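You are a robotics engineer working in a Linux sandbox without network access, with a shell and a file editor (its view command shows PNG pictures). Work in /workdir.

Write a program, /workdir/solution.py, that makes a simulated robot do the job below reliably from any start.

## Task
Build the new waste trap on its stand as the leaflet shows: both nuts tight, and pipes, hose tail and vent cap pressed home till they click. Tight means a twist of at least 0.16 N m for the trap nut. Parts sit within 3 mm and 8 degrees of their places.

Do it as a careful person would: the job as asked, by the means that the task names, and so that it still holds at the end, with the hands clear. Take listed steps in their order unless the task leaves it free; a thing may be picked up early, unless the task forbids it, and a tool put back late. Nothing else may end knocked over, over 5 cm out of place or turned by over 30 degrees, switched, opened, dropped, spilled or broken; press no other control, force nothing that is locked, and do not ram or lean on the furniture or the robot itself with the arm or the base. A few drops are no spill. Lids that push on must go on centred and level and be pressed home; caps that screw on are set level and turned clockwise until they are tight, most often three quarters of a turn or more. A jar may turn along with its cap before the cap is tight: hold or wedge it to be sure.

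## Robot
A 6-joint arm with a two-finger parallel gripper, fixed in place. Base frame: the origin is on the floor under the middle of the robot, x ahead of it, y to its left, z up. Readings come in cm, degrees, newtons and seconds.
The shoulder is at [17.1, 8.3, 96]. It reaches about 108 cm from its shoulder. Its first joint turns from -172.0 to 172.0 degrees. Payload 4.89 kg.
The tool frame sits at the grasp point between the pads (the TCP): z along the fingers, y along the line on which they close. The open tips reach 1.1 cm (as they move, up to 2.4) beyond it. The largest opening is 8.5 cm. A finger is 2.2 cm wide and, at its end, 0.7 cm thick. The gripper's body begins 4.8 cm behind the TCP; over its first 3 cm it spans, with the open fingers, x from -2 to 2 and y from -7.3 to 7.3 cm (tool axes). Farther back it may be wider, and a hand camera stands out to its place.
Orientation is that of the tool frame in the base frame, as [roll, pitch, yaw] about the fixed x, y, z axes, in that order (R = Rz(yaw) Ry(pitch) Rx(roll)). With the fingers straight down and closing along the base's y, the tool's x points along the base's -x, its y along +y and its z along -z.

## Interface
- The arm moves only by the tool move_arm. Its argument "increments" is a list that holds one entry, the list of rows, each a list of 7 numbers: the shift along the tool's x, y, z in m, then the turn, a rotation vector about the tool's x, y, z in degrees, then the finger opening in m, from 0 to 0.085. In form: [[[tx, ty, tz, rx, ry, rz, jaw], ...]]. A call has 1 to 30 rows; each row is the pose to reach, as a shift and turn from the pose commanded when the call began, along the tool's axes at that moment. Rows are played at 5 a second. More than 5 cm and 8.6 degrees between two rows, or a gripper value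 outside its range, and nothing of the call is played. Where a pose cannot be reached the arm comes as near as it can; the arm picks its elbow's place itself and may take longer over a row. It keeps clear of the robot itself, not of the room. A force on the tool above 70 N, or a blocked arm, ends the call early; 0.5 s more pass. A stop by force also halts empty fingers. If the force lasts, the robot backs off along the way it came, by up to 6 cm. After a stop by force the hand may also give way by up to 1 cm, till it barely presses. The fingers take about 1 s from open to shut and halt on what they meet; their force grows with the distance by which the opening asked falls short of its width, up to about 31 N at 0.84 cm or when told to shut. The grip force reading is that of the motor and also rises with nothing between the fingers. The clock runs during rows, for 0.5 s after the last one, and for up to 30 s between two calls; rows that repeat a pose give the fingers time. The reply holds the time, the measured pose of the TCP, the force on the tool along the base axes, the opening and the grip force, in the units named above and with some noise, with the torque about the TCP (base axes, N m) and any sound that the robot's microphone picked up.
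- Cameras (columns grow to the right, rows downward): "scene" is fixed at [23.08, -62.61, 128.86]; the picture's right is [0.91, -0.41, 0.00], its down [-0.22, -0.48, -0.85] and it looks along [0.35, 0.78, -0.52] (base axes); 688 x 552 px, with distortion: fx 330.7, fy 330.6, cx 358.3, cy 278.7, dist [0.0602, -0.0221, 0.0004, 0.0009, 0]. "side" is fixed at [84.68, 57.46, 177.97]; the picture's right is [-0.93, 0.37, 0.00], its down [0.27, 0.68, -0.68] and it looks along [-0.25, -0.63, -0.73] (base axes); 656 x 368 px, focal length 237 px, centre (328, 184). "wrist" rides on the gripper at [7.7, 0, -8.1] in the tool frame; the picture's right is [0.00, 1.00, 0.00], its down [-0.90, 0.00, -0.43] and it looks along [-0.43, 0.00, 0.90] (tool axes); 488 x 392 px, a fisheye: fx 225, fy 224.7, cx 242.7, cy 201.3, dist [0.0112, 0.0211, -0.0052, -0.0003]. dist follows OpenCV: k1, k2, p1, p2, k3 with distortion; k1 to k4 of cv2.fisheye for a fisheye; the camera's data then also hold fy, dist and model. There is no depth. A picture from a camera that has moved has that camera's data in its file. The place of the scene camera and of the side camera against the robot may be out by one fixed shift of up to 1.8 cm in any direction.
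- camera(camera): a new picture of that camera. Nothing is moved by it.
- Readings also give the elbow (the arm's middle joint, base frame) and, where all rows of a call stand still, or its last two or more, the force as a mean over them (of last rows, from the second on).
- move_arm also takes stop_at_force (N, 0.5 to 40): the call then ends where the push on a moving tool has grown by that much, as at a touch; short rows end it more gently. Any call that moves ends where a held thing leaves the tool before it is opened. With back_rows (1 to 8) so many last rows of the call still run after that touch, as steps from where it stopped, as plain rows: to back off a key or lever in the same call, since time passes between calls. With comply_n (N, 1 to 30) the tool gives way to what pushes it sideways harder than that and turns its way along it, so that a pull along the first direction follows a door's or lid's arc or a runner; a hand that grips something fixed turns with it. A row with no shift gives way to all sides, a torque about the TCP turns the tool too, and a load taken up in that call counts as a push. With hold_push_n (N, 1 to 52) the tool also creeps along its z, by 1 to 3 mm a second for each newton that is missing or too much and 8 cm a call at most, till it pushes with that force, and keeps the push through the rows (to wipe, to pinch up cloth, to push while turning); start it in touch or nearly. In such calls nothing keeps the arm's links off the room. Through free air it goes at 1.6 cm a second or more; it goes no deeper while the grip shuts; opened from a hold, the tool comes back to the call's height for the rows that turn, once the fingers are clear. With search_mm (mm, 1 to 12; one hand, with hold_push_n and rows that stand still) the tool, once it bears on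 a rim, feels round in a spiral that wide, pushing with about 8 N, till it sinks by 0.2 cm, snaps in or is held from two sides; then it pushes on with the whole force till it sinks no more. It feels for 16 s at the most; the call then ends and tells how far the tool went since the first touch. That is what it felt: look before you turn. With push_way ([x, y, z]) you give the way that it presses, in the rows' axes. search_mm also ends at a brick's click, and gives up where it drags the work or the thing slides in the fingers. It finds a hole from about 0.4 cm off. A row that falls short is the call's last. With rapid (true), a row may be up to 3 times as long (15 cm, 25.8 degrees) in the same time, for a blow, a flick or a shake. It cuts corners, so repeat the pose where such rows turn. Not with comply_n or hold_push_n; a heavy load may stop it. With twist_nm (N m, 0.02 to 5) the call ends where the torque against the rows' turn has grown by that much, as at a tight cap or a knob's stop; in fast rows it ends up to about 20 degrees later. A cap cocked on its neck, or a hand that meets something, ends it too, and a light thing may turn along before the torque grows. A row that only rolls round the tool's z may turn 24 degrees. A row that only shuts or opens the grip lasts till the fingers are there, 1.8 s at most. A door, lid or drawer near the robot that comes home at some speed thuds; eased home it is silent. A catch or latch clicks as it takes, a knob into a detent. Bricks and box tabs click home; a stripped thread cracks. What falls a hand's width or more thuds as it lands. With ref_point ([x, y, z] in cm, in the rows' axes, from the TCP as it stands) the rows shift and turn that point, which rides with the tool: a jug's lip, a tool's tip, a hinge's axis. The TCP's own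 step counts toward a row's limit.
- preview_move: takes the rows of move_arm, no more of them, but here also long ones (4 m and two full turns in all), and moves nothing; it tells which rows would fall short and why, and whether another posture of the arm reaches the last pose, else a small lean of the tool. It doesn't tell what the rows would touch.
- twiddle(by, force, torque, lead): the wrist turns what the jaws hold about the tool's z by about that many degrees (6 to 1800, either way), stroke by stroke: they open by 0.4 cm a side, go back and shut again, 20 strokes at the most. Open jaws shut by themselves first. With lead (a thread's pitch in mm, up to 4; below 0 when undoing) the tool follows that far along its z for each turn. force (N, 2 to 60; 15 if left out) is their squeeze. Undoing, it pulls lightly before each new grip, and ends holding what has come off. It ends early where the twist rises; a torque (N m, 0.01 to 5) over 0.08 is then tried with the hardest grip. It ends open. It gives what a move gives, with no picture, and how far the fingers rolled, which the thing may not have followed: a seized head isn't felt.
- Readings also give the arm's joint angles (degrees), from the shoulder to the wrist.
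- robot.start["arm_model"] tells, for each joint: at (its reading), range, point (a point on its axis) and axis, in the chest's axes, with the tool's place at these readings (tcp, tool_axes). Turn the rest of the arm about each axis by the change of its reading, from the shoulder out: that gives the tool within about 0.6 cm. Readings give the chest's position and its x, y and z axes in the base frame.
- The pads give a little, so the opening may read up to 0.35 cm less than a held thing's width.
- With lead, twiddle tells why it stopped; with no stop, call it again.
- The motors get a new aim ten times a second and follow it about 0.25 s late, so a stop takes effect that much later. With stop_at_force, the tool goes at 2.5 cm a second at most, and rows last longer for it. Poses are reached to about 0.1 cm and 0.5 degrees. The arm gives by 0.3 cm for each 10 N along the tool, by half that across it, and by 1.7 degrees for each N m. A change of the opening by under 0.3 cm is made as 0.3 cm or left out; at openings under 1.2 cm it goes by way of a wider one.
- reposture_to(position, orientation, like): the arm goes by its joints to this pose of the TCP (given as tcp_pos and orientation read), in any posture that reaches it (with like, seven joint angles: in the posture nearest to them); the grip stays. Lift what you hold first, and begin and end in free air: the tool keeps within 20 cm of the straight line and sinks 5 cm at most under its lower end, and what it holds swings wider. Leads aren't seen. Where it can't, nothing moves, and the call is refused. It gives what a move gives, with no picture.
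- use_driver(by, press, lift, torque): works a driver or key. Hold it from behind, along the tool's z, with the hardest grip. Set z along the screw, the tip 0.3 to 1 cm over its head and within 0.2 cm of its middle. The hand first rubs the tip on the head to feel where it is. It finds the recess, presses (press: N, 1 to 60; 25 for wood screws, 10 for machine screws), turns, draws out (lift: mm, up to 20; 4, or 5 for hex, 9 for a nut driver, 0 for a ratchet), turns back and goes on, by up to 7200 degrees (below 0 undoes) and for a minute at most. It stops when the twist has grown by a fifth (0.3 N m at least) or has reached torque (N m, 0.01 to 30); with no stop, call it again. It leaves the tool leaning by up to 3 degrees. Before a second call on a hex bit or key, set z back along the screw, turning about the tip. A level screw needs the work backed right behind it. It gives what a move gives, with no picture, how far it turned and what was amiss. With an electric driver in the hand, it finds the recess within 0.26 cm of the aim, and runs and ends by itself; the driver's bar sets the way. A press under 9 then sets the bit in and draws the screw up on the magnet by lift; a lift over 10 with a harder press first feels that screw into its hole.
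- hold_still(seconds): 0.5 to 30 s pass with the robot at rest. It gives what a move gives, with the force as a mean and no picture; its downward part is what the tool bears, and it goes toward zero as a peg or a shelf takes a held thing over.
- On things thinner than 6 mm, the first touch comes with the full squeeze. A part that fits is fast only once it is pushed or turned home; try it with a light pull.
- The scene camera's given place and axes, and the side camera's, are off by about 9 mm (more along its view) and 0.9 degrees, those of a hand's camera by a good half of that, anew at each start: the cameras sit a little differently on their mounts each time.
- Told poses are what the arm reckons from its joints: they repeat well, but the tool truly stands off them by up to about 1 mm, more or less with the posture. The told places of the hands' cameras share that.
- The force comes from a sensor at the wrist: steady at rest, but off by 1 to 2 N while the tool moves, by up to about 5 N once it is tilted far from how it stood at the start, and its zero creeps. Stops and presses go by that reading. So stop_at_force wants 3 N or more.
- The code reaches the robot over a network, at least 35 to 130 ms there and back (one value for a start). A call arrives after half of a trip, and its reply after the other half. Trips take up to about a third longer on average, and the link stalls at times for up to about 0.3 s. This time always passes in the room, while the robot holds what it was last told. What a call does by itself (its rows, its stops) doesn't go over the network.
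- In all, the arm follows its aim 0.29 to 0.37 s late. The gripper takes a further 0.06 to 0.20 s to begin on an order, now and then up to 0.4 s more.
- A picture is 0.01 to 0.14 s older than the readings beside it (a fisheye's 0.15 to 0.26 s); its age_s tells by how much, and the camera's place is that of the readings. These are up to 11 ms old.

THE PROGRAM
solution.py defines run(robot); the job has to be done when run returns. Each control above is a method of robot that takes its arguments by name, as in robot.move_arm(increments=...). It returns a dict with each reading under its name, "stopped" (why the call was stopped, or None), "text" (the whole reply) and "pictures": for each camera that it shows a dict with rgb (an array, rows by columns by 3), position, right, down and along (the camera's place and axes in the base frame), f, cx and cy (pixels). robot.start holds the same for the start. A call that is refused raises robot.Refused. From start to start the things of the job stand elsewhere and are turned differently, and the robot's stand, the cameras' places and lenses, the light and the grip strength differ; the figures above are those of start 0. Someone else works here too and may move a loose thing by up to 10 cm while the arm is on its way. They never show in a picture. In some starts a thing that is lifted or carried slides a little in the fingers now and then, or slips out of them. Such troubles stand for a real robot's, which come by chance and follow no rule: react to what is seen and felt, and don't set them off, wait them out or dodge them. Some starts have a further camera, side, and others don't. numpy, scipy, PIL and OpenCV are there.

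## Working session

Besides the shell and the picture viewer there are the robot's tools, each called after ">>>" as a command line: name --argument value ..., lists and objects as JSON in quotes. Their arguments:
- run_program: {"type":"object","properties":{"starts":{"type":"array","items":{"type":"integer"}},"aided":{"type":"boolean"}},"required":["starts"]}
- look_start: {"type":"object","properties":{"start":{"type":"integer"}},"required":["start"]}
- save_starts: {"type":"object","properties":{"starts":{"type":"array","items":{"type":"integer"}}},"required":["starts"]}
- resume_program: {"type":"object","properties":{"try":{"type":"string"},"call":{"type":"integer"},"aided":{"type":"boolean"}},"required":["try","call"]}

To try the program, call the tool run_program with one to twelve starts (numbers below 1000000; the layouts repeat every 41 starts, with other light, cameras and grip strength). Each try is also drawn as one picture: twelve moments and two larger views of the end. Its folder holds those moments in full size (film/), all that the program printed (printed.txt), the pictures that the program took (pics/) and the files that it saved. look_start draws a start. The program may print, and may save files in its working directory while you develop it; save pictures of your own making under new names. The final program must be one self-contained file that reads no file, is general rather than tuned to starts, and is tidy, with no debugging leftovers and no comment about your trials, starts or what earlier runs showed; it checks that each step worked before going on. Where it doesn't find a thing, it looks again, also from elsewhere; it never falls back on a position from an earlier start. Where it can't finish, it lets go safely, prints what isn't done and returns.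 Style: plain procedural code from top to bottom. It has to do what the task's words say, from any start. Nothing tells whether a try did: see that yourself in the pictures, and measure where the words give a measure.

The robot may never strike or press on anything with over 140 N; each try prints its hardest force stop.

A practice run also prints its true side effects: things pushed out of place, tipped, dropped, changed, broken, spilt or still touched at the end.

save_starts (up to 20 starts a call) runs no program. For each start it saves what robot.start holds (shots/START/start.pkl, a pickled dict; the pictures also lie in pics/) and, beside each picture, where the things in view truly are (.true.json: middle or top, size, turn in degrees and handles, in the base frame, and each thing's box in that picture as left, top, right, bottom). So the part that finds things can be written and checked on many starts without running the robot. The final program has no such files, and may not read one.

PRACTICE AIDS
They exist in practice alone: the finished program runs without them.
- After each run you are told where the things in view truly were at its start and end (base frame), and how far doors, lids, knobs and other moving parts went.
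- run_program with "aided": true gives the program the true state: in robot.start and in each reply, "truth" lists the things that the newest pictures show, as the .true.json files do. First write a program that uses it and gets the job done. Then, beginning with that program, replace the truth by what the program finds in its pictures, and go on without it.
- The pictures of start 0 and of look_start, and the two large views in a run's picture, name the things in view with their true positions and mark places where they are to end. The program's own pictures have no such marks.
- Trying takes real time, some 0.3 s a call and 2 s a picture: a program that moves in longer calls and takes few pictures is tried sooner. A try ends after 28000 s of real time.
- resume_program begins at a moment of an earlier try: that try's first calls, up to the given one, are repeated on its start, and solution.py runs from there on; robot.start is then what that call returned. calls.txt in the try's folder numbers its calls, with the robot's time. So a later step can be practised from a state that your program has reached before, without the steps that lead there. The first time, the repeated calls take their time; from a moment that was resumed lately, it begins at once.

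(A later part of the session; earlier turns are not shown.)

```bash
cd /workdir; cat src/d_sight.py src/e_find.py
```

```text
# ---------------------------------------------------------------- pictures

def view_of(picture, tool, opening):
    """A wrist picture with the poses it was taken at."""
    axes = Rotation.from_matrix(np.array([picture["right"], picture["down"], picture["along"]]).T).as_matrix()
    told = (np.array(picture["position"], float), axes)
    return SimpleNamespace(rgb=picture["rgb"].astype(np.float32), told=told, tool=tool, opening=round(opening, 1),
                           focal=np.array([picture["f"], picture["fy"]]), dist=picture["dist"],
                           centre=np.array([picture["cx"], picture["cy"]]), hand=None, signs=None)


def take_view():
    reply = listen(job.robot.camera(camera="wrist"))
    dview(reply) #D
    return view_of(reply["pictures"]["wrist"], job.pose, job.width)


def camera_of(view):
    return compose(view.told, job.camera_error)


def project(view, points):
    eye, axes = camera_of(view)
    local = (points - eye) @ axes
    off_axis = np.hypot(local[..., 0], local[..., 1]) + 1e-12
    angle = np.arctan2(off_axis, local[..., 2])
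    bent = angle * np.polyval([*view.dist[::-1], 1], np.minimum(angle, 1.5) ** 2)
    return view.centre + view.focal * local[..., :2] * (bent / off_axis)[..., None]


def sample(image, pixels, outside=0.0, how=cv2.INTER_LINEAR):
    flat = pixels.reshape(-1, pixels.shape[-2], 2).astype(np.float32)
    values = cv2.remap(image, flat, None, how, borderValue=outside)
    return values.reshape(pixels.shape[:-1] + image.shape[2:])


def hand_range(view):
    """For each pixel, the distance beyond which the hand or the lens's rim hides things."""
    if view.hand is None:
        balls = np.vstack([hand_balls(view.opening), np.pad(pad_points(view.opening, 0.2), ((0, 0), (0, 1)))])
        balls = balls[(balls[:, 2] > -9.2) & (balls[:, 0] < 3)]
        centres = placed(balls[:, :3], view.tool)
        ranges = np.linalg.norm(centres - camera_of(view)[0], axis=1)
        radii = (balls[:, 3] + 0.17) / ranges * view.focal[0]
        view.hand = np.zeros(view.rgb.shape[:2], np.float32)
        cv2.circle(view.hand, view.centre.astype(int), int(view.focal[0] * 1.03), 1e3, -1)
        for k, pixel in zip(np.argsort(-ranges), project(view, centres)[np.argsort(-ranges)]):
            cv2.circle(view.hand, pixel.round().astype(int), int(radii[k] + 0.5), ranges[k] - balls[k, 3], -1)
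        view.hand[:3], view.hand[-3:], view.hand[:, :3], view.hand[:, -3:] = 0, 0, 0, 0
    return view.hand


def in_sight(view, points, blockers):
    """Which of the points the picture shows."""
    eye = camera_of(view)[0]
    ranges = np.linalg.norm(points - eye, axis=1)
    seen = sample(hand_range(view), project(view, points), how=cv2.INTER_NEAREST) > ranges
    seen[seen] = ray_lengths(eye, unit(points[seen] - eye), blockers, 0.015) > ranges[seen] - 0.05
    return seen


# ---------------------------------------------------------------- fitting shapes to the edges in pictures

def tube_edges(tubes, eye):
    """Points and directions along the tubes' rims and along their sides as seen from the eye."""
    points, directions = [], []
    for row in tubes:
        origin, axis, (inner, outer, length) = row[:3], row[3:6], row[6:]
        for radius in (outer, inner)[:1 + (inner > 0)]:
            ring = spokes(axis, int(radius * 14) + 10)
            points += [origin + ring * radius, origin + ring * radius + axis * length]
            directions += [np.cross(axis, ring)] * 2
        toward = eye - origin - axis * ((eye - origin) @ axis)
        cos = min(outer / np.linalg.norm(toward), 1)
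        heights = np.arange(0.2, length - 0.1, 0.35)[:, None]
        for side in (1, -1):
            flank = unit(toward) * cos + np.cross(axis, unit(toward)) * side * np.sqrt(1 - cos ** 2)
            points.append(origin + flank * outer + axis * heights)
            directions.append(axis + 0 * heights)
    return np.vstack(points), np.vstack(directions)


def top_corners(thing, index=0):
    """The corners of the top of one of a thing's boxes."""
    pose, half = thing.kind.boxes[index]
    return placed(half * np.array([[1, 1, 1], [-1, 1, 1], [-1, -1, 1], [1, -1, 1]]), compose(thing.pose, pose))


def box_edges(thing):
    corners = top_corners(thing)
    lines = [np.linspace(a, b, int(np.linalg.norm(b - a) / 0.7))[2:-2] for a, b in zip(corners, np.roll(corners, 1, 0))]
    return np.vstack(lines), np.vstack([unit(np.gradient(line, axis=0)) for line in lines])


def expected_edges(thing, view, blockers):
    """The edges that a thing should show: points, the way across each, and which lie on its outline."""
    eye = camera_of(view)[0]
    own = solid_of([thing])
    points, directions = (box_edges(thing) if thing.name == "board" else
                          tube_edges(tubes_at(thing.kind.tubes, thing.pose), eye))
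    seen = in_sight(view, points, np.vstack([own, blockers]))
    points, across = points[seen], unit(np.cross(directions, points - eye))[seen]
    misses = [np.isinf(ray_lengths(eye, unit(points + side * across - eye), own)) for side in (0.1, -0.1)]
    return points, across, misses[0] | misses[1]


def find_edges(view, points, across, reach):
    """Looks across each expected edge: the offset of the real one in pixels, its contrast, and pixels per cm."""
    pixels = project(view, points)
    step = (project(view, points + across * 0.01) - pixels) * 100
    offsets = np.arange(-reach - 1, reach + 1.01, 0.5)
    colours = sample(view.rgb, pixels[:, None] + offsets[:, None] * unit(step)[:, None], how=cv2.INTER_CUBIC)
    slope, offsets = np.linalg.norm(colours[:, 2:] - colours[:, :-2], axis=2), offsets[2:-2]
    peaks = (slope[:, 1:-1] >= slope[:, 2:]) & (slope[:, 1:-1] >= slope[:, :-2])
    merit = peaks * np.minimum(slope[:, 1:-1], 60) * np.exp(-0.5 * (offsets / (0.6 * reach)) ** 2)
    best, rows = merit.argmax(1), np.arange(len(points))
    before, top, after = slope[rows, best], slope[rows, best + 1], slope[rows, best + 2]
    found = offsets[best] + 0.25 * (before - after) / np.minimum(before - 2 * top + after, -1e-6) * peaks[rows, best]
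    return found, top * peaks[rows, best], np.linalg.norm(step, axis=1)


def nudged(pose, change, pivot):
    """The pose shifted by change[:3] and turned about the pivot by change[3:], in radians."""
    rot = turn(np.degrees(change[3:]))
    return pivot + rot @ (pose[0] - pivot) + change[:3], rot @ pose[1]


def edge_equations(thing, pivot, view, blockers, reach):
    """One row for each edge point: how it follows the thing, how it follows the camera, its offset and weight."""
    points, across, outline = expected_edges(thing, view, blockers)
    if reach > 3:
        points, across, outline = points[outline], across[outline], outline[outline]
    if not len(points):
        return np.zeros((0, 14))
    found, contrast, scale = find_edges(view, points, across, reach)
    eye, axes = camera_of(view)
    rates = np.hstack([across, np.cross(points - pivot, across), -across @ axes, -np.cross(points - eye, across) @ axes])
    return np.column_stack([rates * scale[:, None], found, np.clip((contrast - 5) / 25, 0, 1) * np.where(outline, 1, 0.4)])


def fit(bodies, views, reaches, others=(), with_camera=False, frame=None):
    """Moves each body onto the edges in the pictures. A body is a list of things that move as one, with the
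    leeway of its pose (three times cm, three times degrees) about its middle, or about the origin and axes of
    the frame. The camera's place on the hand may be fitted too."""
    everything = [thing for things, _ in bodies for thing in things] + list(others)
    leeways = np.array([leeway for _, leeway in bodies] + [[1] * 6]) * np.repeat([1, np.pi / 180], 3)
    axes = np.kron(np.eye(2 * len(leeways)), frame[1] if frame else np.eye(3))
    firmness, total = axes / leeways.ravel() ** 2 @ axes.T, np.zeros(leeways.size)
    for reach in reaches:
        blocks = []
        pivots = [frame[0] if frame else np.mean([middle_of(thing) for thing in things], 0) for things, _ in bodies]
        for index, (things, _) in enumerate(bodies):
            for thing in things:
                blockers = solid_of(t for t in everything if t is not thing)
                rows = np.vstack([edge_equations(thing, pivots[index], view, blockers, reach) for view in views])
                block = np.zeros((len(rows), len(total) + 2))
                block[:, 6 * index:6 * index + 6], block[:, -8:] = rows[:, :6], rows[:, 6:]
                blocks.append(block)
        rows = np.vstack(blocks)
        rates, found, weights, change = rows[:, :-2], rows[:, -2], rows[:, -1], np.zeros(len(total))
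        rates[:, -6:] *= with_camera
        for softness in (1, 0.5, 0.3, 0.25, 0.25):
            weighted = rates.T * (weights / (1 + ((found - rates @ change) / (softness * reach)) ** 2))
            change = np.linalg.solve(weighted @ rates + firmness, weighted @ found - firmness @ total)
        total += change
        for index, (things, _) in enumerate(bodies):
            for thing in things:
                thing.pose = nudged(thing.pose, change[6 * index:6 * index + 6], pivots[index])
        job.camera_error = compose(job.camera_error, (change[-6:-3], turn(np.degrees(change[-3:]))))


def agreement(thing, views, others=()):
    """How well the pictures bear a thing out: the share of its outline that is found, the number of outline
    points in sight, and the number of all its edge points found less those missed."""
    hits, outlines = [np.zeros(0)], [np.zeros(0, bool)]
    for view in views:
        points, across, outline = expected_edges(thing, view, solid_of(others))
        if len(points):
            found, contrast, scale = find_edges(view, points, across, 2.5)
            hits.append(np.clip((contrast - 5) / 8, 0, 1) * np.clip(2 - np.abs(found) / (0.45 + 0.02 * scale), 0, 1))
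            outlines.append(outline)
    hits, outline = np.concatenate(hits), np.concatenate(outlines)
    return hits[outline].sum() / max(outline.sum(), 1), outline.sum(), (hits - np.where(outline, 0.5, 0.35)).sum()


# ---------------------------------------------------------------- finding things by their colour and outline

FAINTEST = {"red": 0.03, "blue": 0.04, "yellow": 0.08, "plain": 0.15}


def chroma(view):
    """Redness and blueness against green, and the brightness, all as logarithms."""
    logs = np.log(cv2.GaussianBlur(view.rgb, (0, 0), 0.6) + 8)
    return logs[..., 0] - logs[..., 1], logs[..., 2] - logs[..., 1], logs[..., 1]


def flat_grid(centre, half_x, half_y, cell):
    xs, ys = (np.arange(-round(half / cell), round(half / cell) + 1) * cell for half in (half_x, half_y))
    return centre + xs[:, None, None] * X + ys[None, :, None] * Y


def picture_area(view, corners):
    """The pixels inside a flat figure with these corners."""
    rim = np.linspace(corners, np.roll(corners, -1, 0), 24, axis=1).reshape(-1, 3)
    return cv2.fillPoly(np.zeros(view.rgb.shape[:2], np.uint8), [project(view, rim).round().astype(np.int32)], 1)


def colour_signs(view):
    """For each colour of part a picture that is 1 where it shows, -1 where it does not and 0 where one can't tell."""
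    if view.signs is None:
        red, blue, light = chroma(view)
        clear = hand_range(view) > 100
        board, table = (picture_area(view, top_corners(job.board, index)) for index in (0, 2))
        on_board, near_board = (how(board, np.ones((5, 5))) > 0 for how in (cv2.erode, cv2.dilate))
        areas = (on_board & clear, (-0.39, -0.03, 4.9)), ((table > 0) & ~near_board & clear, (0.22, -0.42, 5.0))
        teal, wood = (np.median(np.stack([red, blue, light], -1)[area], 0) if area.sum() > 4000 else usual
                      for area, usual in areas)
        off_teal, bluish = red - teal[0], blue - teal[1]
        bare = np.where(on_board, off_teal / 0.15, np.where(near_board, (0.5 * off_teal + 0.86 * bluish) / 0.1,
                                                           (blue - min(wood[1], -0.3)) / 0.18))
        vivid = {"red": np.minimum(off_teal - 0.6, off_teal + bluish - 0.52) * 8, "blue": (bluish - 0.14) * 10,
                 "yellow": np.where(on_board, -0.18 - bluish, -0.36 - blue - 1.6 * np.maximum(red, 0)) * 8}
        signs = {**vivid, "plain": np.minimum((bare - 1) * 2, -np.max(list(vivid.values()), 0))}
        trust = clear * table * np.where(~on_board & (light > 5.54), 0.3, 1)
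        view.signs = {colour: (np.clip(sign, -1, 1) * trust).astype(np.float32) for colour, sign in signs.items()}
    return view.signs


def covered(view, things, whole_plate=True):
    """The pixels that the things fill. Bright patches on the stand's plate may be left out."""
    mask = np.zeros(view.rgb.shape[:2], np.uint8)
    for thing in things:
        if thing.name == "leaflet":
            mask |= picture_area(view, top_corners(thing))
        if thing.name == "stand":
            plate, light = picture_area(view, top_corners(thing)), view.rgb.max(2)
            mask |= plate if whole_plate or not plate.any() else plate & (light < 1.4 * np.median(light[plate > 0]))
        for row in tubes_at(thing.kind.solid, thing.pose) if thing.name != "board" else ():
            ring = row[:3] + spokes(row[3:6], 20) * row[7]
            outline = project(view, np.vstack([ring, ring + row[3:6] * row[8]])).round().astype(np.int32)
            cv2.fillConvexPoly(mask, cv2.convexHull(outline), 1)
    return cv2.dilate(mask, np.ones((3, 3))) > 0


def fused(views, signs, points):
    """What the pictures together say of each point, from -1 to 1."""
    said = np.array([sample(sign, project(view, points)) for view, sign in zip(views, signs)])
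    return said.sum(0) / np.maximum(np.abs(said).sum(0), 1)


def match_rectangle(views, signs, grid, xs, ys, yaws, open_back=False):
    """The pose on the grid of the rectangle that best fills what the signs show, and how well, up to 1."""
    evidence, cell = fused(views, signs, grid).astype(np.float32), grid[1, 0, 0] - grid[0, 0, 0]
    radius, best = np.hypot(max(np.abs(xs)), max(np.abs(ys))) + 2, (-1, None)
    for yaw in yaws:
        local = flat_grid(np.zeros(3), radius, radius, cell) @ turn(Z * yaw)
        beyond = box_distance(local, block(xs, ys, (-99, 99)))
        inside, rim = (beyond <= 0) & (beyond > -2), (beyond > 0) & (beyond < 2) & ~(open_back & (local[..., 0] > xs[1]))
        stencil = (inside / inside.sum() - rim / rim.sum()).astype(np.float32) / 2
        scores = cv2.filter2D(evidence, -1, stencil, borderType=cv2.BORDER_CONSTANT)
        if scores.max() > best[0]:
            best = scores.max(), (grid.reshape(-1, 3)[scores.argmax()], turn(Z * yaw))
    return best


def find_board(views):
    signs = [((hand_range(view) > 100) * np.where((red < -0.13) & (blue - red > 0.1), 1, -1)).astype(np.float32)
             for view in views for red, blue, _ in [chroma(view)]]
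    half = KINDS["board"].boxes[0][1]
    score, pose = match_rectangle(views, signs, flat_grid(np.array([70, 0, BENCH_HEIGHT]), 45, 80, 1),
                                  (-half[0], half[0]), (-half[1], half[1]), range(-45, 46, 3))
    return new_thing("board", pose) if score > 0.3 else None


def find_stand(views):
    pose, half = KINDS["stand"].boxes[0]
    grid = flat_grid(job.board.pose[0] + Z * 2 * half[2], 24, 44, 0.4)
    score, (spot, rot) = match_rectangle(views, [colour_signs(view)["plain"] for view in views], grid, (-half[0], half[0]),
                                         (-half[1], half[1]), heading(job.board.pose[1][:, 0]) + np.arange(-60, 61, 3))
    return new_thing("stand", (spot - Z * (pose[0][2] + half[2]), rot)) if score > 0.4 else None


def find_leaflet(views):
    """The leaflet is found by its foot, which stands on the table behind the board."""
    grid = flat_grid(placed(np.array([26, 0, -BOARD_THICKNESS]), job.board.pose), 14, 50, 0.4)
    signs = [colour_signs(view)["plain"] * ~covered(view, [job.stand]) for view in views]
    score, pose = match_rectangle(views, signs, grid, (0, 2), (-21, 21),
                                  heading(job.board.pose[1][:, 0]) + np.arange(-30, 31, 1.5), open_back=True)
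    return new_thing("leaflet", pose) if score > 0.3 else None


def floor_under(points):
    """Heights of the table, the board, its fixtures or the stand's plate under the points."""
    heights = job.board.pose[0][2] + np.array([3.4, 1.3, 1, 0.8, 0, -BOARD_THICKNESS])
    probes = points[:, None] * [1, 1, 0] + Z * (heights[:, None] - 0.1)
    inside = distance_to(probes, [job.board, job.stand]) < 0
    return np.where(inside, heights, heights[-1]).max(1)


@functools.lru_cache
def rest_shapes(name, every_way):
    """The turns in which a part can rest; for each, the height of its middle and its points; and a cell size."""
    shape, turns = KINDS[name], []
    for tilt in np.arange(0, 181, 22.5) if every_way else shape.tilts:
        lying = tilt not in (0, 180)
        rolls = (range(0, 360, 30) if every_way else shape.rolls) if shape.rolls and lying else [0]
        yaws = range(0, 360, 20 if every_way else 12) if shape.rolls or lying else [0]
        turns += [turn(Z * yaw) @ turn(Y * tilt) @ turn(Z * roll) for yaw in yaws for roll in rolls]
    turns, cell = np.array(turns), 0.16 + shape.size / 42
    heights = -((shape.points - shape.middle) @ turns[:, 2].T).min(0)
    points = skin(shape.solid, cell * 0.75, cell * 0.3) - shape.middle
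    return turns, heights, (points @ turns.transpose(0, 2, 1)).astype(np.float32), cell


def outline_scores(clouds, cell, spot, span, slack, views, signs):
    """For each cloud of points and each shift on a grid about the spot: the area of the right colour that its
    outline covers in the pictures, less that of the wrong colour. Also the sum of the two, and the grid."""
    size, scores, areas = round(span / cell), 0, 0
    grid = flat_grid(spot, (size + round(slack / cell)) * cell, (size + round(slack / cell)) * cell, cell)
    for view, sign in zip(views, signs):
        eye = (camera_of(view)[0] - spot).astype(np.float32)
        flat = eye[:2] + (clouds[..., :2] - eye[:2]) * (eye[2] / (eye[2] - clouds[..., 2:]))
        cells = np.clip(flat / cell + size + 0.5, 0, 2 * size).astype(np.int32)
        stencils = np.zeros((len(clouds), (2 * size + 1) ** 2), np.float32)
        np.put_along_axis(stencils, cells[..., 0] * (2 * size + 1) + cells[..., 1], unit(eye)[2] * cell ** 2, axis=1)
        windows = np.lib.stride_tricks.sliding_window_view(sample(sign, project(view, grid)), [2 * size + 1] * 2)
        windows = windows.reshape(-1, stencils.shape[1]).T
        scores, areas = scores + stencils @ windows, areas + stencils @ np.abs(windows)
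    return scores / len(views), areas / len(views), grid[size:-size, size:-size].reshape(-1, 3)


def best_views(views, signs, spot, count=5):
    """Which of the pictures show the spot best."""
    patch = flat_grid(spot, 2, 2, 0.5)
    merits = np.array([np.abs(sample(sign, project(view, patch))).mean() * unit(eye)[2] / np.linalg.norm(eye)
                       for view, sign in zip(views, signs) for eye in [camera_of(view)[0] - spot]])
    return [k for k in np.argsort(-merits)[:count] if merits[k] >= 0.25 * merits.max()]


def guesses_at(name, spot, views, signs, every_way):
    """The few unlike poses of a part near the spot that best match the colours, each with its score."""
    shape, ranked, kept = KINDS[name], [], []
    turns, heights, clouds, cell = rest_shapes(name, every_way)
    signs = [np.maximum(sign, -0.35) for sign in signs] if shape.shiny else signs
    for floor in set(floor_under(spot + 1.3 * np.array([X, Y, -X, -Y]))):
        lifts = (floor + heights - spot[2])[:, None] * Z
        scores, areas, spots = outline_scores(clouds + lifts[:, None].astype(np.float32), cell, spot,
                                              0.55 * shape.size + 1, 0.25 * shape.size + 1, views, signs)
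        best = scores.argmax(1)
        ranked += zip(scores.max(1), areas[np.arange(len(best)), best], spots[best] + lifts, turns)
    ranked.sort(key=lambda entry: -entry[0])
    for score, area, middle, rot in ranked:
        if score <= max(0.5 * ranked[0][0], 0.15 * area):
            continue
        part = new_thing(name, (middle - rot @ shape.middle, rot))
        part.score, part.fill = score, score / area
        rivals = [other.pose[1] for other in kept if rests_flat(other) == rests_flat(part)]
        if len(rivals) < 4 and all((rot * rival).sum(0)[[0, 2] if shape.rolls else [2]].min() < 0.85 for rival in rivals):
            kept.append(part)
    return kept


def rests_flat(part):
    """Whether a part stands bolt upright or, having no branch, lies level."""
    return abs(part.pose[1][2, 2]) > 0.99995 or (abs(part.pose[1][2, 2]) < 0.002 and not part.kind.rolls)


def laid_flat(part):
    """A copy of a part that stands or lies flat on what is under it."""
    axis = part.pose[1][:, 2]
    pose = nudged(part.pose, [0, 0, 0, *np.radians(swing(axis, axis * (Z if abs(axis[2]) > 0.7 else X + Y)))], middle_of(part))
    points = placed(part.kind.points, pose)
    return new_thing(part.name, shifted(pose, Z * (floor_under(middle_of(part)[None])[0] - points[:, 2].min())))


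def reaches_for(thing, views, span):
    """Ever shorter distances in pixels to look for a thing's edges, the first worth about span cm."""
    scale = np.mean([view.focal[0] / np.linalg.norm(view.told[0] - middle_of(thing)) for view in views])
    return [reach for reach in (20, 14, 10, 6, 4) if reach <= span * scale] + [3, 2, 1.5]


def match(part, views, others, leeway=(0.3, 0.3, 0.3, 8, 8, 8), span=0.5, frame=None):
    """Fits a part to the pictures and rates it."""
    fit([([part], leeway)], views, reaches_for(part, views, span), others, frame=frame)
    part.share, part.seen, merit = agreement(part, views, others)
    part.merit = merit / len(views)
    return part


def settle(part, views, others):
    """Fits and rates a part that has to be at rest. One that rests flat stays so."""
    match(part, views, others, (0.6, 0.6, 1e-4, 1e-3, 1e-3, 12) if rests_flat(part) else (0.6, 0.6, 0.6, 12, 12, 12), 0.9)
    points = placed(part.kind.points, part.pose)
    gaps = distance_to(points, others)
    footing = cv2.convexHull(points[gaps < gaps.min() + 0.2, :2].astype(np.float32))
    steady = cv2.pointPolygonTest(footing, tuple(middle_of(part)[:2]), True) > -0.3
    part.merit *= (1.3 if rests_flat(part) else 1) * (1 if steady else 0.7) * np.clip(2 - abs(gaps.min()) / 0.35, 0, 1)
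    return part


def jostled(part, shift, tilt):
    """Copies of a part, as it is and shifted or tilted a little in each direction."""
    changes = [np.zeros(6)] + [[*(side * shift * axis), 0, 0, 0] for axis in (X, Y, Z) for side in (1, -1) if shift]
    changes += [[0, 0, 0, *np.radians(tilt * level(azimuth))] for azimuth in range(0, 360, 60) if tilt]
    return [new_thing(part.name, nudged(part.pose, change, middle_of(part))) for change in changes]


def best_of(guesses, rate, views, others):
    return max((rate(part, views, others) for part in guesses), key=lambda part: part.merit)


def resettle(part, views, others):
    """The pose near the known one in which a part most likely rests."""
    best = settle(new_thing(part.name, part.pose), views, others)
    if best.share < 0.75:
        best = best_of(jostled(best, 0, 20), settle, views, others)
    return best if rests_flat(best) else max(best, settle(laid_flat(best), views, others), key=lambda guess: guess.merit)


def colour_strength(views, signs, grid):
    """How strongly the pictures agree that something of the colour stands at each point of the grid."""
    return np.max([cv2.GaussianBlur(np.maximum(fused(views, signs, grid + Z * z) - 0.2, 0), (0, 0), 3)
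                   for z in (-1.3, 0, 1.3)], 0)


def find_parts(names, views, known, centre, half_x, half_y):
    """Those of the named parts that the pictures show in an area, apart from the known things."""
    found, wanted = [], list(names)
    grid = flat_grid(centre * [1, 1, 0] + Z * (job.board.pose[0][2] + 1.3), half_x, half_y, 0.3)
    for every_way, (colour, least) in itertools.product((False, True), FAINTEST.items()):
        untried = np.ones(grid.shape[:2], bool)
        hidden = [covered(view, known + found, not every_way) for view in views if wanted]
        while any(KINDS[name].colour == colour for name in wanted):
            signs = [np.where(mask, 0, colour_signs(view)[colour]) for view, mask in zip(views, hidden)]
            strength = colour_strength(views, signs, grid) * untried
            if strength.max() < least:
                break
            spot = grid.reshape(-1, 3)[strength.argmax()]
            untried &= np.linalg.norm(grid - spot, axis=2) > 2.5
            near, near_signs = zip(*[(views[k], signs[k]) for k in best_views(views, signs, spot)])
            guesses = [guess for name in sorted(set(wanted)) if KINDS[name].colour == colour
                       for wide in {False, every_way} for guess in guesses_at(name, spot, near, near_signs, wide)]
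            guesses = [part for part in guesses if part.score > 0.45 * max(guess.score for guess in guesses)]
            if not guesses:
                continue
            part = best_of(guesses, settle, near, known + found)
            filled = part.fill > 0.5
            if part.share < 0.8 and part.merit > 3:
                part = best_of(jostled(part, 0, 22), settle, near, known + found)
            if part.merit > 6 and (part.share > 0.52 if every_way else part.share > 0.72 and filled):
                found.append(part)
                wanted.remove(part.name)
                hidden = [mask | covered(view, [part]) for view, mask in zip(views, hidden)]
    return found
```

```bash
cd /workdir; cat src/f_plan.py src/g_steps.py src/h_look.py
```

```text
# ---------------------------------------------------------------- keeping clear

def surroundings(but=None):
    return [thing for thing in [job.board, job.leaflet] + job.built + job.loose if thing and thing is not but]


def arm_balls(joints):
    """The wrist and forearm as balls."""
    root = joints.knuckle - joints.across * job.arm.side
    centres = np.vstack([np.linspace(joints.wrist, joints.knuckle, 3), np.linspace(joints.knuckle, root, 4)[1:],
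                         np.linspace(root, joints.elbow, 6)[1:]])
    return np.column_stack([centres, np.full(len(centres), 5.0)])


def clearance(poses, opening, things, load=np.zeros((0, 3))):
    """For each tool pose, the least gap between the things and the hand, its load and the arm; -9 if out of reach."""
    hand = np.vstack([hand_balls(round(opening, 1)), np.pad(load, ((0, 0), (0, 1)))])
    gaps, within = np.full(len(poses), -9.0), [k for k, pose in enumerate(poses) if reachable(pose)]
    if within:
        balls = np.array([np.vstack([np.column_stack([placed(hand[:, :3], poses[k]), hand[:, 3]]),
                                     arm_balls(posture(poses[k]))]) for k in within])
        gaps[within] = (distance_to(balls[..., :3], things) - balls[..., 3]).min(1)
    return gaps


def backed(pose, distance):
    return shifted(pose, -pose[1][:, 2] * distance)


def outward(point):
    return unit((point - job.arm.base) * [1, 1, 0])


def perch(pose, height, upright):
    """The pose raised to a height, if asked with the fingers straight down, and drawn in till it is within reach."""
    pose = (np.array([*pose[0][:2], max(pose[0][2], height)]),
            turn(Z * lean_and_spin(pose)[1]) @ DOWN if upright else pose[1])
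    options = [shifted(pose, -outward(pose[0]) * pull) for pull in (0, 2, 4, 7, 10, 14, 19, -4, -8)]
    return next((option for option in options if reachable(option)), pose)


def detours(start, goal):
    """Lists of poses to pass on the way, the lowest first."""
    if np.linalg.norm(goal[0] - start[0]) < 14:
        yield []
    for upright, height in itertools.product((False, True), job.board.pose[0][2] + np.arange(13, 42, 4)):
        inner = [perch(start, height, True), perch(goal, height, True)] * upright
        yield [perch(start, height, False), *inner, perch(goal, height, False)]


def find_route(start, goal, opening, things, load=np.zeros((0, 3))):
    """Poses to go through in straight lines so that nothing is touched, or None."""
    ends = clearance([start, goal], opening, things, load)
    for margin in (2.2, 0.7):
        for route in detours(start, goal):
            poses = [pose for a, b in zip([start] + route, route + [goal]) for pose in leg(a, b, 2)]
            if all(reachable(pose) for pose in poses):
                away = np.array([[np.linalg.norm(pose[0] - end[0]) for end in (start, goal)] for pose in poses])
                needed = np.minimum((np.maximum(ends, -1) + margin * 0.07 * away).min(1) - 0.1, margin)
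                if (clearance(poses, opening, things, load) >= needed).all():
                    return route + [goal]
    return None


def viewpoints(spot, count, but=None):
    """Tool poses from which the camera sees the spot closely and from unlike sides."""
    options, things = [], surroundings()
    blockers = solid_of(thing for thing in surroundings(but) if distance_to(spot[None], [thing])[0] > 1.5)
    for spin in range(0, 360, 30):
        rots = [(turn(np.cross(outward(spot), Z) * lean) @ turn(Z * spin) @ DOWN, distance)
                for distance in (7, 10, 14, 19) for lean in (0, 20, 40)]
        poses = [(spot - rot @ [0, 0, distance], rot) for rot, distance in rots]
        for pose in itertools.islice(itertools.compress(poses, clearance(poses, 8.5, things) > 2), 1):
            sight = spot - placed(CAMERA, pose)
            blocked = ray_lengths(spot - sight, unit(sight + np.vstack([np.eye(3), -np.eye(3)])), blockers)
            options.append((pose, sight, np.linalg.norm(sight) * 2 + 60 * np.mean(blocked < np.linalg.norm(sight))))
    chosen, spin = [], lean_and_spin(job.pose)[1]
    while options and len(chosen) < count:
        costs = [cost + abs(lean_and_spin(pose)[1] - spin) / 25 - min([angle_between(sight, other) for _, other in chosen] + [45])
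                 for pose, sight, cost in options]
        chosen.append(options.pop(int(np.argmin(costs)))[:2])
        spin = lean_and_spin(chosen[-1][0])[1]
    return [pose for pose, _ in chosen]


# ---------------------------------------------------------------- choosing a grasp
# A grasp is the pose of the tool in the frame of the part.

def ways_to_grip(part):
    """All the ways the hand could come at a part: their cost, the turn of the hand and the grip."""
    up, length = part.pose[1][2], part.kind.middle[2] * 2
    for azimuth, slant, flip in itertools.product(heading(up) + np.arange(0, 360, 15), range(0, 181, 15), (1, -1)):
        along = -np.cos(np.radians(slant)) * Z - np.sin(np.radians(slant)) * level(azimuth)
        grips = [(0.4 * rank, level(azimuth + 90) * flip, grip) for rank, grip in enumerate(part.kind.grips)
                 if flip > 0 or 0 < slant < 180]
        if slant == 90 and part.kind.endwise:
            grips.append((1.0, Z * flip, (0, 1, length, flip * length / 2)))
        for cost, side, grip in grips:
            rot = np.array([np.cross(side, along), side, along]).T
            lean, skew = angle_between(along, -up), 90 - angle_between(side, up)
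            if lean < 73 and abs(skew) < 32:
                camera_low = max(angle_between(rot @ CAMERA, Z) - 55, 0)
                yield cost + (lean / 64) ** 2 + (slant / 85) ** 2 + (skew / 36) ** 2 + camera_low / 80, rot, grip


def place_pads(part, grip, rot, opening, step, things):
    """The best grasp with this turn of the hand on this stretch of the part, and its cost."""
    low, high, width, offset = grip
    axis = rot[2, [0, 2]]
    line = np.arange(low + 0.05, high, 0.1)[:, None] * axis
    tips = np.mgrid[line[:, 0].min() - 0.9:line[:, 0].max() + 1:0.15,
                    line[:, 1].min() + 0.25:line[:, 1].max() + 2:0.1].reshape(2, -1).T
    across, ahead = (line - tips[:, None]).transpose(2, 0, 1)
    depth = np.minimum(1.1 - np.abs(across), np.minimum(-ahead, 2.8 + ahead))
    spare = tips @ axis - 1.1 * abs(axis[0]) + min(-3.75 * axis[1], 0) - step.pads_above
    cost = (1.7 - np.minimum(depth.max(1), 0.7) / 0.7 - 0.04 * np.minimum((depth > 0.1).sum(1), 16)
            + np.maximum(step.drop - spare, 0) + 0.05 * np.abs(across).min(1))
    keep = (depth.max(1) > 0.24) & (spare > 0)
    tips, cost = tips[keep], cost[keep]
    own = part.kind.points @ rot
    own = own[(np.abs(own[:, 1]) > width / 2 + 0.12) & (np.abs(own[:, 1]) < opening / 2 + 1.3) & (offset == 0)]
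    own_gap = np.maximum(np.abs(own[:, 0] - tips[:, :1]) - 1.1, own[:, 2] - tips[:, 1:]).min(1, initial=1)
    tips, cost = tips[own_gap > 0.15], (cost + np.maximum(0.5 - own_gap, 0))[own_gap > 0.15]
    if not len(tips):
        return None
    tcps = np.column_stack([tips[:, 0], np.full(len(tips), offset), tips[:, 1] - fingertip(width)])
    probes = np.vstack([pad_points(width, 3), pad_points(opening, 3)])
    gap = distance_to(placed((tcps[:, None] + probes) @ rot.T, part.pose), things).min(1)
    cost = np.where(gap > 0.14, cost + 1.5 * np.maximum(0.5 - gap, 0), np.inf)
    return (cost.min(), (rot @ tcps[cost.argmin()], rot)) if cost.min() < np.inf else None


def strain(pose, gap):
    """What a tool pose costs for being near an obstacle or a limit of the arm."""
    joints = posture(pose)
    return (0.6 * max(1 - gap, 0) + 0.15 * max(4 - joints.spare, 0) + 0.02 * max(abs(joints.roll) - 145, 0)
            + 3 * max(abs(joints.across @ pose[1][:, 2]) - 0.7, 0))


def best_goal(part, grasp, widths, step, start):
    """The best of a step's goals for a part held in this grasp, as (cost, pose of the part), or None."""
    goals = [(cost, goal, compose(goal, grasp)) for cost, goal in step.goals(part, grasp)]
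    things, options = surroundings(but=part), []
    for opening, lift, back in ((widths[0], step.drop, 0), (widths[1], step.drop, 0), (widths[1], step.drop, 5),
                                (widths[0], step.mouth + 1, 0), (widths[0], step.mouth + 4, 0)):
        gaps = clearance([backed(shifted(tool, Z * lift), back) for _, _, tool in goals], opening, things)
        goals = [(cost + strain(backed(shifted(tool, Z * lift), back), gap) / 3, goal, tool)
                 for (cost, goal, tool), gap in zip(goals, gaps) if gap > 0.12]
    for cost, goal, tool in goals:
        eye, spot = placed(CAMERA, shifted(tool, Z * step.mouth)), goal[0] + Z * (step.mouth + 0.5)
        blocked = ray_lengths(eye, unit(spot + spokes(Z, 6) - eye), solid_of(things)) < np.linalg.norm(spot - eye) - 2
        options.append((cost + blocked.mean() + abs(lean_and_spin(tool)[1] - lean_and_spin(start)[1]) / 900, goal))
    return min(options, key=lambda option: option[0], default=None)


def plan_grasp(part, step):
    """The best way to take a part for a step: its pose as it is to be taken, the grasp and the two jaw widths."""
    end_for_end = (part.kind.middle * 2 * Z, turn(X * 180))
    twins = [part] + [new_thing(part.name, compose(part.pose, end_for_end))] * part.kind.even
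    tries = [(cost + 0.4 * (room < 1), twin, rot, grip, min(grip[2] + room, 8.5))
             for twin in twins for cost, rot, grip in ways_to_grip(twin) for room in (1.5, 0.7)[:1 + (grip[2] < 7.8)]]
    things, best = surroundings(but=part), SimpleNamespace(cost=np.inf)
    near = [thing for thing in things if distance_to(middle_of(part)[None], [thing])[0] < 12]
    for cost, twin, rot, grip, opening in sorted(tries, key=lambda entry: entry[0]):
        if cost > best.cost - 0.3:
            break
        pads = reachable((middle_of(part), twin.pose[1] @ rot)) and place_pads(twin, grip, rot, opening, step, near)
        if not pads or cost + pads[0] > best.cost:
            continue
        grasp, tool = pads[1], compose(twin.pose, pads[1])
        gaps = np.append(clearance([backed(tool, back) for back in (0, 2, 4, 6)], opening, things),
                         clearance([tool, shifted(tool, Z * 4)], grip[2], things))
        links = hand_balls(round(grip[2], 1))[len(pad_points(1)):]
        if gaps.min() < 0.12 or (tube_distance(placed(links[:, :3], grasp), part.kind.solid) < links[:, 3] + 0.2).any():
            continue
        cost += pads[0] + strain(tool, gaps[1:4].min()) + 3 * sum(
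            np.linalg.norm(tool[0] - miss[0]) < 2.5 and np.linalg.norm(rotvec_of(tool[1].T @ miss[1])) < 25 for miss in job.misses)
        goal = cost < best.cost and best_goal(part, grasp, (grip[2], opening), step, tool)
        if goal and cost + goal[0] < best.cost:
            best = SimpleNamespace(cost=cost + goal[0], pose=twin.pose, grasp=grasp, widths=(grip[2], opening))
            best.goal = goal[1] #D
    return best if best.cost < np.inf else None


def aside_goals(part, grasp):
    """Poses in which a held part could be put down on a free spot of the board, the more upright the better."""
    spots = flat_grid(np.zeros(3), 10, 36, 2).reshape(-1, 3)
    room = distance_to(placed(spots + Z * 0.6, job.board.pose), surroundings(but=part)[1:])
    room = np.minimum(room, tube_distance(spots, KINDS["board"].solid))
    merit, goals = np.minimum(room, 11) - 0.15 * np.abs(spots[:, 0] + 2) - 0.03 * np.abs(spots[:, 1]), []
    azimuth = heading(grasp[1][:, 2]) if abs(grasp[1][2, 1]) > 0.7 else heading(grasp[1][:, 1]) - 90
    for _ in range(3):
        spot = spots[merit.argmax()]
        merit[np.linalg.norm(spots - spot, axis=1) < 12] = -np.inf
        for tilt, yaw in itertools.product((0, 30, -30, 60, -60, 90, -90, 135, -135, 180), range(0, 360, 45)):
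            rot = turn(Z * yaw) @ turn(Y * tilt) @ turn(Z * -azimuth)
            points = part.kind.points @ rot.T
            origin = placed(spot, job.board.pose) - (rot @ part.kind.middle) * [1, 1, 0] - Z * points[:, 2].min()
            if (rot @ grasp[1])[2, 2] < -0.25 and distance_to(points + origin + Z, surroundings(but=part)).min() > 0.9:
                goals.append((abs(tilt) / 15, (origin, rot)))
    return goals


ASIDE = SimpleNamespace(goals=aside_goals, mouth=0, pads_above=-9, drop=0.2)


# ---------------------------------------------------------------- the steps of the leaflet

def built(name):
    return next(thing for thing in job.built if thing.name == name)


def seat_of(step):
    """Where the part of a step stands when it has been set down."""
    return placed(step.seat, built(step.base).pose), turn(Z * (heading(job.stand.pose[1][:, 0]) + step.yaw))


def new_step(name, base, seat, mouth, pads_above, drop, sinks=0.0, yaw=0, place=""):
    """seat is the part's place in the frame of its base; it first meets something at the height mouth over that,
    may be let go at the height drop and sinks further as it is screwed or pressed home.
    The pads must keep above the height pads_above on the part."""
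    def goals(part, grasp):
        origin, rot = seat_of(step)
        turns = range(-120, 121, 20) if part.kind.rolls else range(0, 360, 15)
        return [((by != 0) * (0.4 + abs(by) / 300) * bool(part.kind.rolls), (origin, turn(Z * by) @ rot)) for by in turns]

    step = SimpleNamespace(name=name, base=base, seat=np.array(seat), mouth=mouth, pads_above=pads_above, drop=drop,
                           sinks=sinks, yaw=yaw, goals=goals, title=place + name)
    return step


STEPS = [new_step("seal", "stand", (0, SOCKET_Y, -0.42), 0.42, 0.47, 0.17, place="inlet "),
         new_step("seal", "stand", (0, -SOCKET_Y, -0.42), 0.42, 0.47, 0.17, place="outlet "),
         new_step("nut", "stand", (0, SOCKET_Y, -0.22), 0.7, 0.3, 0.25, 0.95, place="inlet "),
         new_step("nut", "stand", (0, -SOCKET_Y, -0.22), 0.7, 0.3, 0.25, 0.95, place="outlet "),
         new_step("inlet pipe", "stand", (0, SOCKET_Y, -2.6), 3.6, 3.8, 0.8, 0.1, yaw=90),
         new_step("outlet tee", "stand", (0, -SOCKET_Y, -2.6), 3.6, 3.8, 0.8, 0.1, yaw=-90),
         new_step("check valve", "inlet pipe", (RISER_X, 0, 6.42), 1.5, 1.0, 0.7),
         new_step("vent float", "outlet tee", (0, 0, 9.2), 1.4, 1.0, 0.6),
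         new_step("hose tail", "inlet pipe", (RISER_X, 0, 6.92), 2.2, 0.1, 0.5, 0.1),
         new_step("vent cap", "outlet tee", (0, 0, 9.3), 2.3, 0.1, 0.55, 0.13),
         new_step("gasket", "inlet pipe", (0, 0, 8.6), 0, 0.22, 0.25),
         new_step("bowl", "inlet pipe", (0, 0, 7.22), 2.18, 0.5, 0.55),
         new_step("strainer", "bowl", (0, 0, 2.42), 2.2, 2.3, 0.55)]


def steps_left():
    return [step for step in STEPS if not any(part.step is step for part in job.built)]


def names_left(known=()):
    """The names of the parts that are neither built in nor among the known ones."""
    names = [step.name for step in steps_left()]
    for part in known:
        if part.name in names:
            names.remove(part.name)
    return names


# ---------------------------------------------------------------- moving about and looking

def go(pose, step=4.5, rest=1):
    """Moves straight to a tool pose and makes sure that it got there."""
    if not reachable(pose):
        raise Trouble("a pose is out of reach")
    for _ in range(3):
        reply = move(pose, step, rest=rest)
        if reply["stopped"] and not came_free(reply):
            raise Trouble("the hand met something on its way")
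        if np.linalg.norm(job.pose[0] - pose[0]) < 0.5 and np.linalg.norm(rotvec_of(job.pose[1].T @ pose[1])) < 3:
            return
    raise Trouble("the hand did not get where it should")


def travel(goal):
    """Goes to a tool pose by a way that is clear, and comes to rest there."""
    load = placed(job.held.kind.points[::5], job.hold) if job.held else np.zeros((0, 3))
    route = find_route(job.pose, goal, max(job.width, job.jaw), surroundings(but=job.held), load)
    if route is None:
        raise Trouble("there is no clear way")
    for pose in route[:-1]:
        if min(np.linalg.norm(pose[0] - end[0]) + np.abs(pose[1] - end[1]).max() for end in (job.pose, goal)) > 0.1:
            go(pose, rest=0)
    go(goal, rest=3)


def view_from(pose):
    travel(pose)
    if job.jaw < 8.5:
        set_jaw(8.5, 3)
    return take_view()


def look_at(spot, count=2, but=None):
    views = [view_from(pose) for pose in viewpoints(spot, count, but)]
    if not views:
        raise Trouble("there is no place to look from")
    return views


SURVEY = [(0, -28, 0, 0, 12), (4, -28, 80, 0, 0), (4, 0, 80, 15, 0), (3, 0, 140, 0, 0), (4, 28, 80, 0, 0),
          (0, 28, 0, 0, 12), (4, 28, -80, 0, 0), (4, 0, -80, -15, 0), (4, -28, -80, 0, 0), (1, 0, 0, 0, -18)]


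def survey_poses(extra_spin=0):
    """Tool poses from which the pictures cover the whole board; SURVEY gives x and y on it, the spin and the lean."""
    poses = []
    for x, y, spin, *lean in SURVEY:
        target = placed(np.array([x, y, 0]), job.board.pose)
        rots = [turn(np.cross(outward(target), Z) * out + [*lean, 0]) @ turn(Z * (spin + extra_spin)) @ DOWN
                for out in range(0, 45, 5)]
        options = [(target - rot @ (unit([-0.33, 0, 0.94]) * distance + CAMERA), rot) for distance in (29, 34, 39) for rot in rots]
        poses += itertools.islice(itertools.compress(options, clearance(options, 8.5, surroundings()) > 3), 1)
    return poses


def forget_colours(views):
    for view in views:
        view.hand = view.signs = None


def learn_the_bench():
    """Finds the board, the stand, the leaflet and the parts, and with them how the camera really sits on the hand."""
    overview, height = [view_of(job.robot.start["pictures"]["wrist"], job.pose, job.width)], job.pose[0][2]
    for x, y in ((52, 15), (60, -25), (55, 45), (70, 5)):
        go((np.array([x, y, height]), DOWN), rest=3)
        overview.append(take_view())
        job.board = find_board(overview)
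        if job.board:
            break
    else:
        raise Trouble("the work board is not in sight")
    board, views = ([job.board], (5, 5, 2, 1e-3, 1e-3, 5)), []
    fit([([job.board], (3, 3, 1e-4, 1e-3, 1e-3, 3))], overview, (10, 7, 5))
    for extra_spin in (0, 25):
        views += [view_from(pose) for pose in survey_poses(extra_spin)]
        fit([board], views, (20, 14, 10, 7, 5, 4, 3), with_camera=True)
        forget_colours(views)
        job.stand = find_stand(views)
        if job.stand:
            break
    else:
        raise Trouble("the stand is not in sight")
    bodies, job.built = [board, ([job.stand], (1, 1, 1, 1e-3, 1e-3, 5))], [job.stand]
    fit(bodies, views, (10, 7, 5, 4, 3, 2), with_camera=True)
    job.leaflet = find_leaflet(views)
    close = look_at(job.stand.pose[0], 4)
    fit(bodies, views + close, (3, 2, 1.5, 1.5, 1.5), with_camera=True)
    job.board.pose[0][2] = job.stand.pose[0][2] - STAND_HEIGHT
    forget_colours(views)
    job.loose = find_parts(names_left(), views, surroundings(), placed(X * 4, job.board.pose), 23, 47)
    dlog("bench", job.camera_error[0], rotvec_of(job.camera_error[1]), job.board.pose[0], job.stand.pose[0], agreement(job.stand, close), job.leaflet and job.leaflet.pose[0]) #D
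    for part in job.loose: dpart("found", part) #D


def review(views, target):
    """Brings what is known of the loose parts around the target up to date."""
    centre, sure = middle_of(target), []
    for part in [part for part in job.loose if np.linalg.norm(middle_of(part) - centre) < 14]:
        others = surroundings(but=part)
        share, seen, _ = agreement(part, views, others)
        if part is target or (seen > 40 and share < 0.5):
            better = resettle(part, views, others)
            dpart("review", better) #D
            if better.share < 0.62 or better.merit < 6:
                job.loose = without(job.loose, part)
                continue
            part.pose = better.pose
        sure.append(part)
    if not any(part is target for part in sure):
        for part in find_parts(names_left(sure), views, surroundings(), centre, 14, 14):
            dpart("refound", part) #D
            twins = [twin for twin in job.loose if twin.name == part.name]
            if len(twins) >= names_left().count(part.name):
                job.loose = without(job.loose, min(twins, key=lambda twin: any(twin is other for other in sure)))
            job.loose.append(part)


def search_bench(name, near):
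    """Looks over the bench again for the parts that are missing, first near where one was last known."""
    views = []
    poses = survey_poses(job.searches * 25 % 75 - 25)
    job.searches += 1
    for pose in sorted(poses, key=lambda pose: np.linalg.norm(placed(Z * 20, pose) - near)):
        views.append(view_from(pose))
        if len(views) in (4, len(poses)):
            for part in list(job.loose):
                share, seen, _ = agreement(part, views, surroundings(but=part))
                if seen > 40 and share < 0.35:
                    job.loose = without(job.loose, part)
            job.loose += find_parts(names_left(job.loose), views, surroundings(), placed(X * 10, job.board.pose), 29, 58)
            for part in job.loose: dpart("search", part) #D
            if name not in names_left(job.loose):
                return


def locate(name, near):
    """A loose part of that name, the nearest to a spot, with close pictures that bear it out."""
    for attempt in range(6):
        parts = [part for part in job.loose if part.name == name]
        if not parts or (attempt < 2 and name in names_left(job.loose)):
            search_bench(name, near)
            continue
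        part = min(parts, key=lambda part: np.linalg.norm(middle_of(part) - near))
        near = middle_of(part)
        views = look_at(near, 2, part)
        review(views, part)
        for part in job.loose:
            if part.name == name and np.linalg.norm(middle_of(part) - near) < 2.5:
                return part, views
    raise Trouble(f"no {name} can be found")


def share_built(views):
    """How much of the outline of what is built so far the pictures bear out."""
    shares, counts, _ = np.array([agreement(thing, views, surroundings(but=thing)) for thing in job.built]).T
    dlog("built", shares @ counts / max(counts.sum(), 1), counts.sum(), job.stand.pose[0], heading(job.stand.pose[1][:, 0])) #D
    return (shares @ counts + 15) / (counts.sum() + 15)


def follow_stand(views):
    """Fits all that is built so far to the pictures, and finds it anew if it has been moved."""
    body = (job.built, (0.5, 0.5, 1e-4, 1e-3, 1e-3, 2))
    fit([body], views, reaches_for(job.stand, views, 0.5), job.loose)
    if share_built(views) < 0.45:
        views = views + [view_from(pose) for pose in survey_poses()[2::3]]
        stand = find_stand(views)
        if stand is None:
            raise Trouble("the stand is not where it was")
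        change = compose(stand.pose, invert(job.stand.pose))
        for thing in job.built:
            thing.pose = compose(change, thing.pose)
        fit([body], views, (10, 6, 4, 3, 2, 1.5), job.loose)


def check_built():
    """Looks at what is built so far; a part that lies open on top and is no longer there counts as loose again."""
    views = look_at(job.stand.pose[0] + Z * 4 * (len(job.built) > 5), 3)
    follow_stand(views)
    for index, part in reversed(list(enumerate(job.built))):
        on_top = all(np.linalg.norm((later.pose[0] - part.pose[0])[:2]) > 1 for later in job.built[index + 1:])
        if on_top and part.step and not part.step.sinks:
            found = match(new_thing(part.name, part.pose), views, surroundings(but=part), (0.1, 0.1, 0.1, 2, 2, 2), 0.2)
            dpart("check", found) #D
            if found.seen > 25 and found.share < 0.4:
                job.built, job.loose, part.step = without(job.built, part), job.loose + [part], None
```

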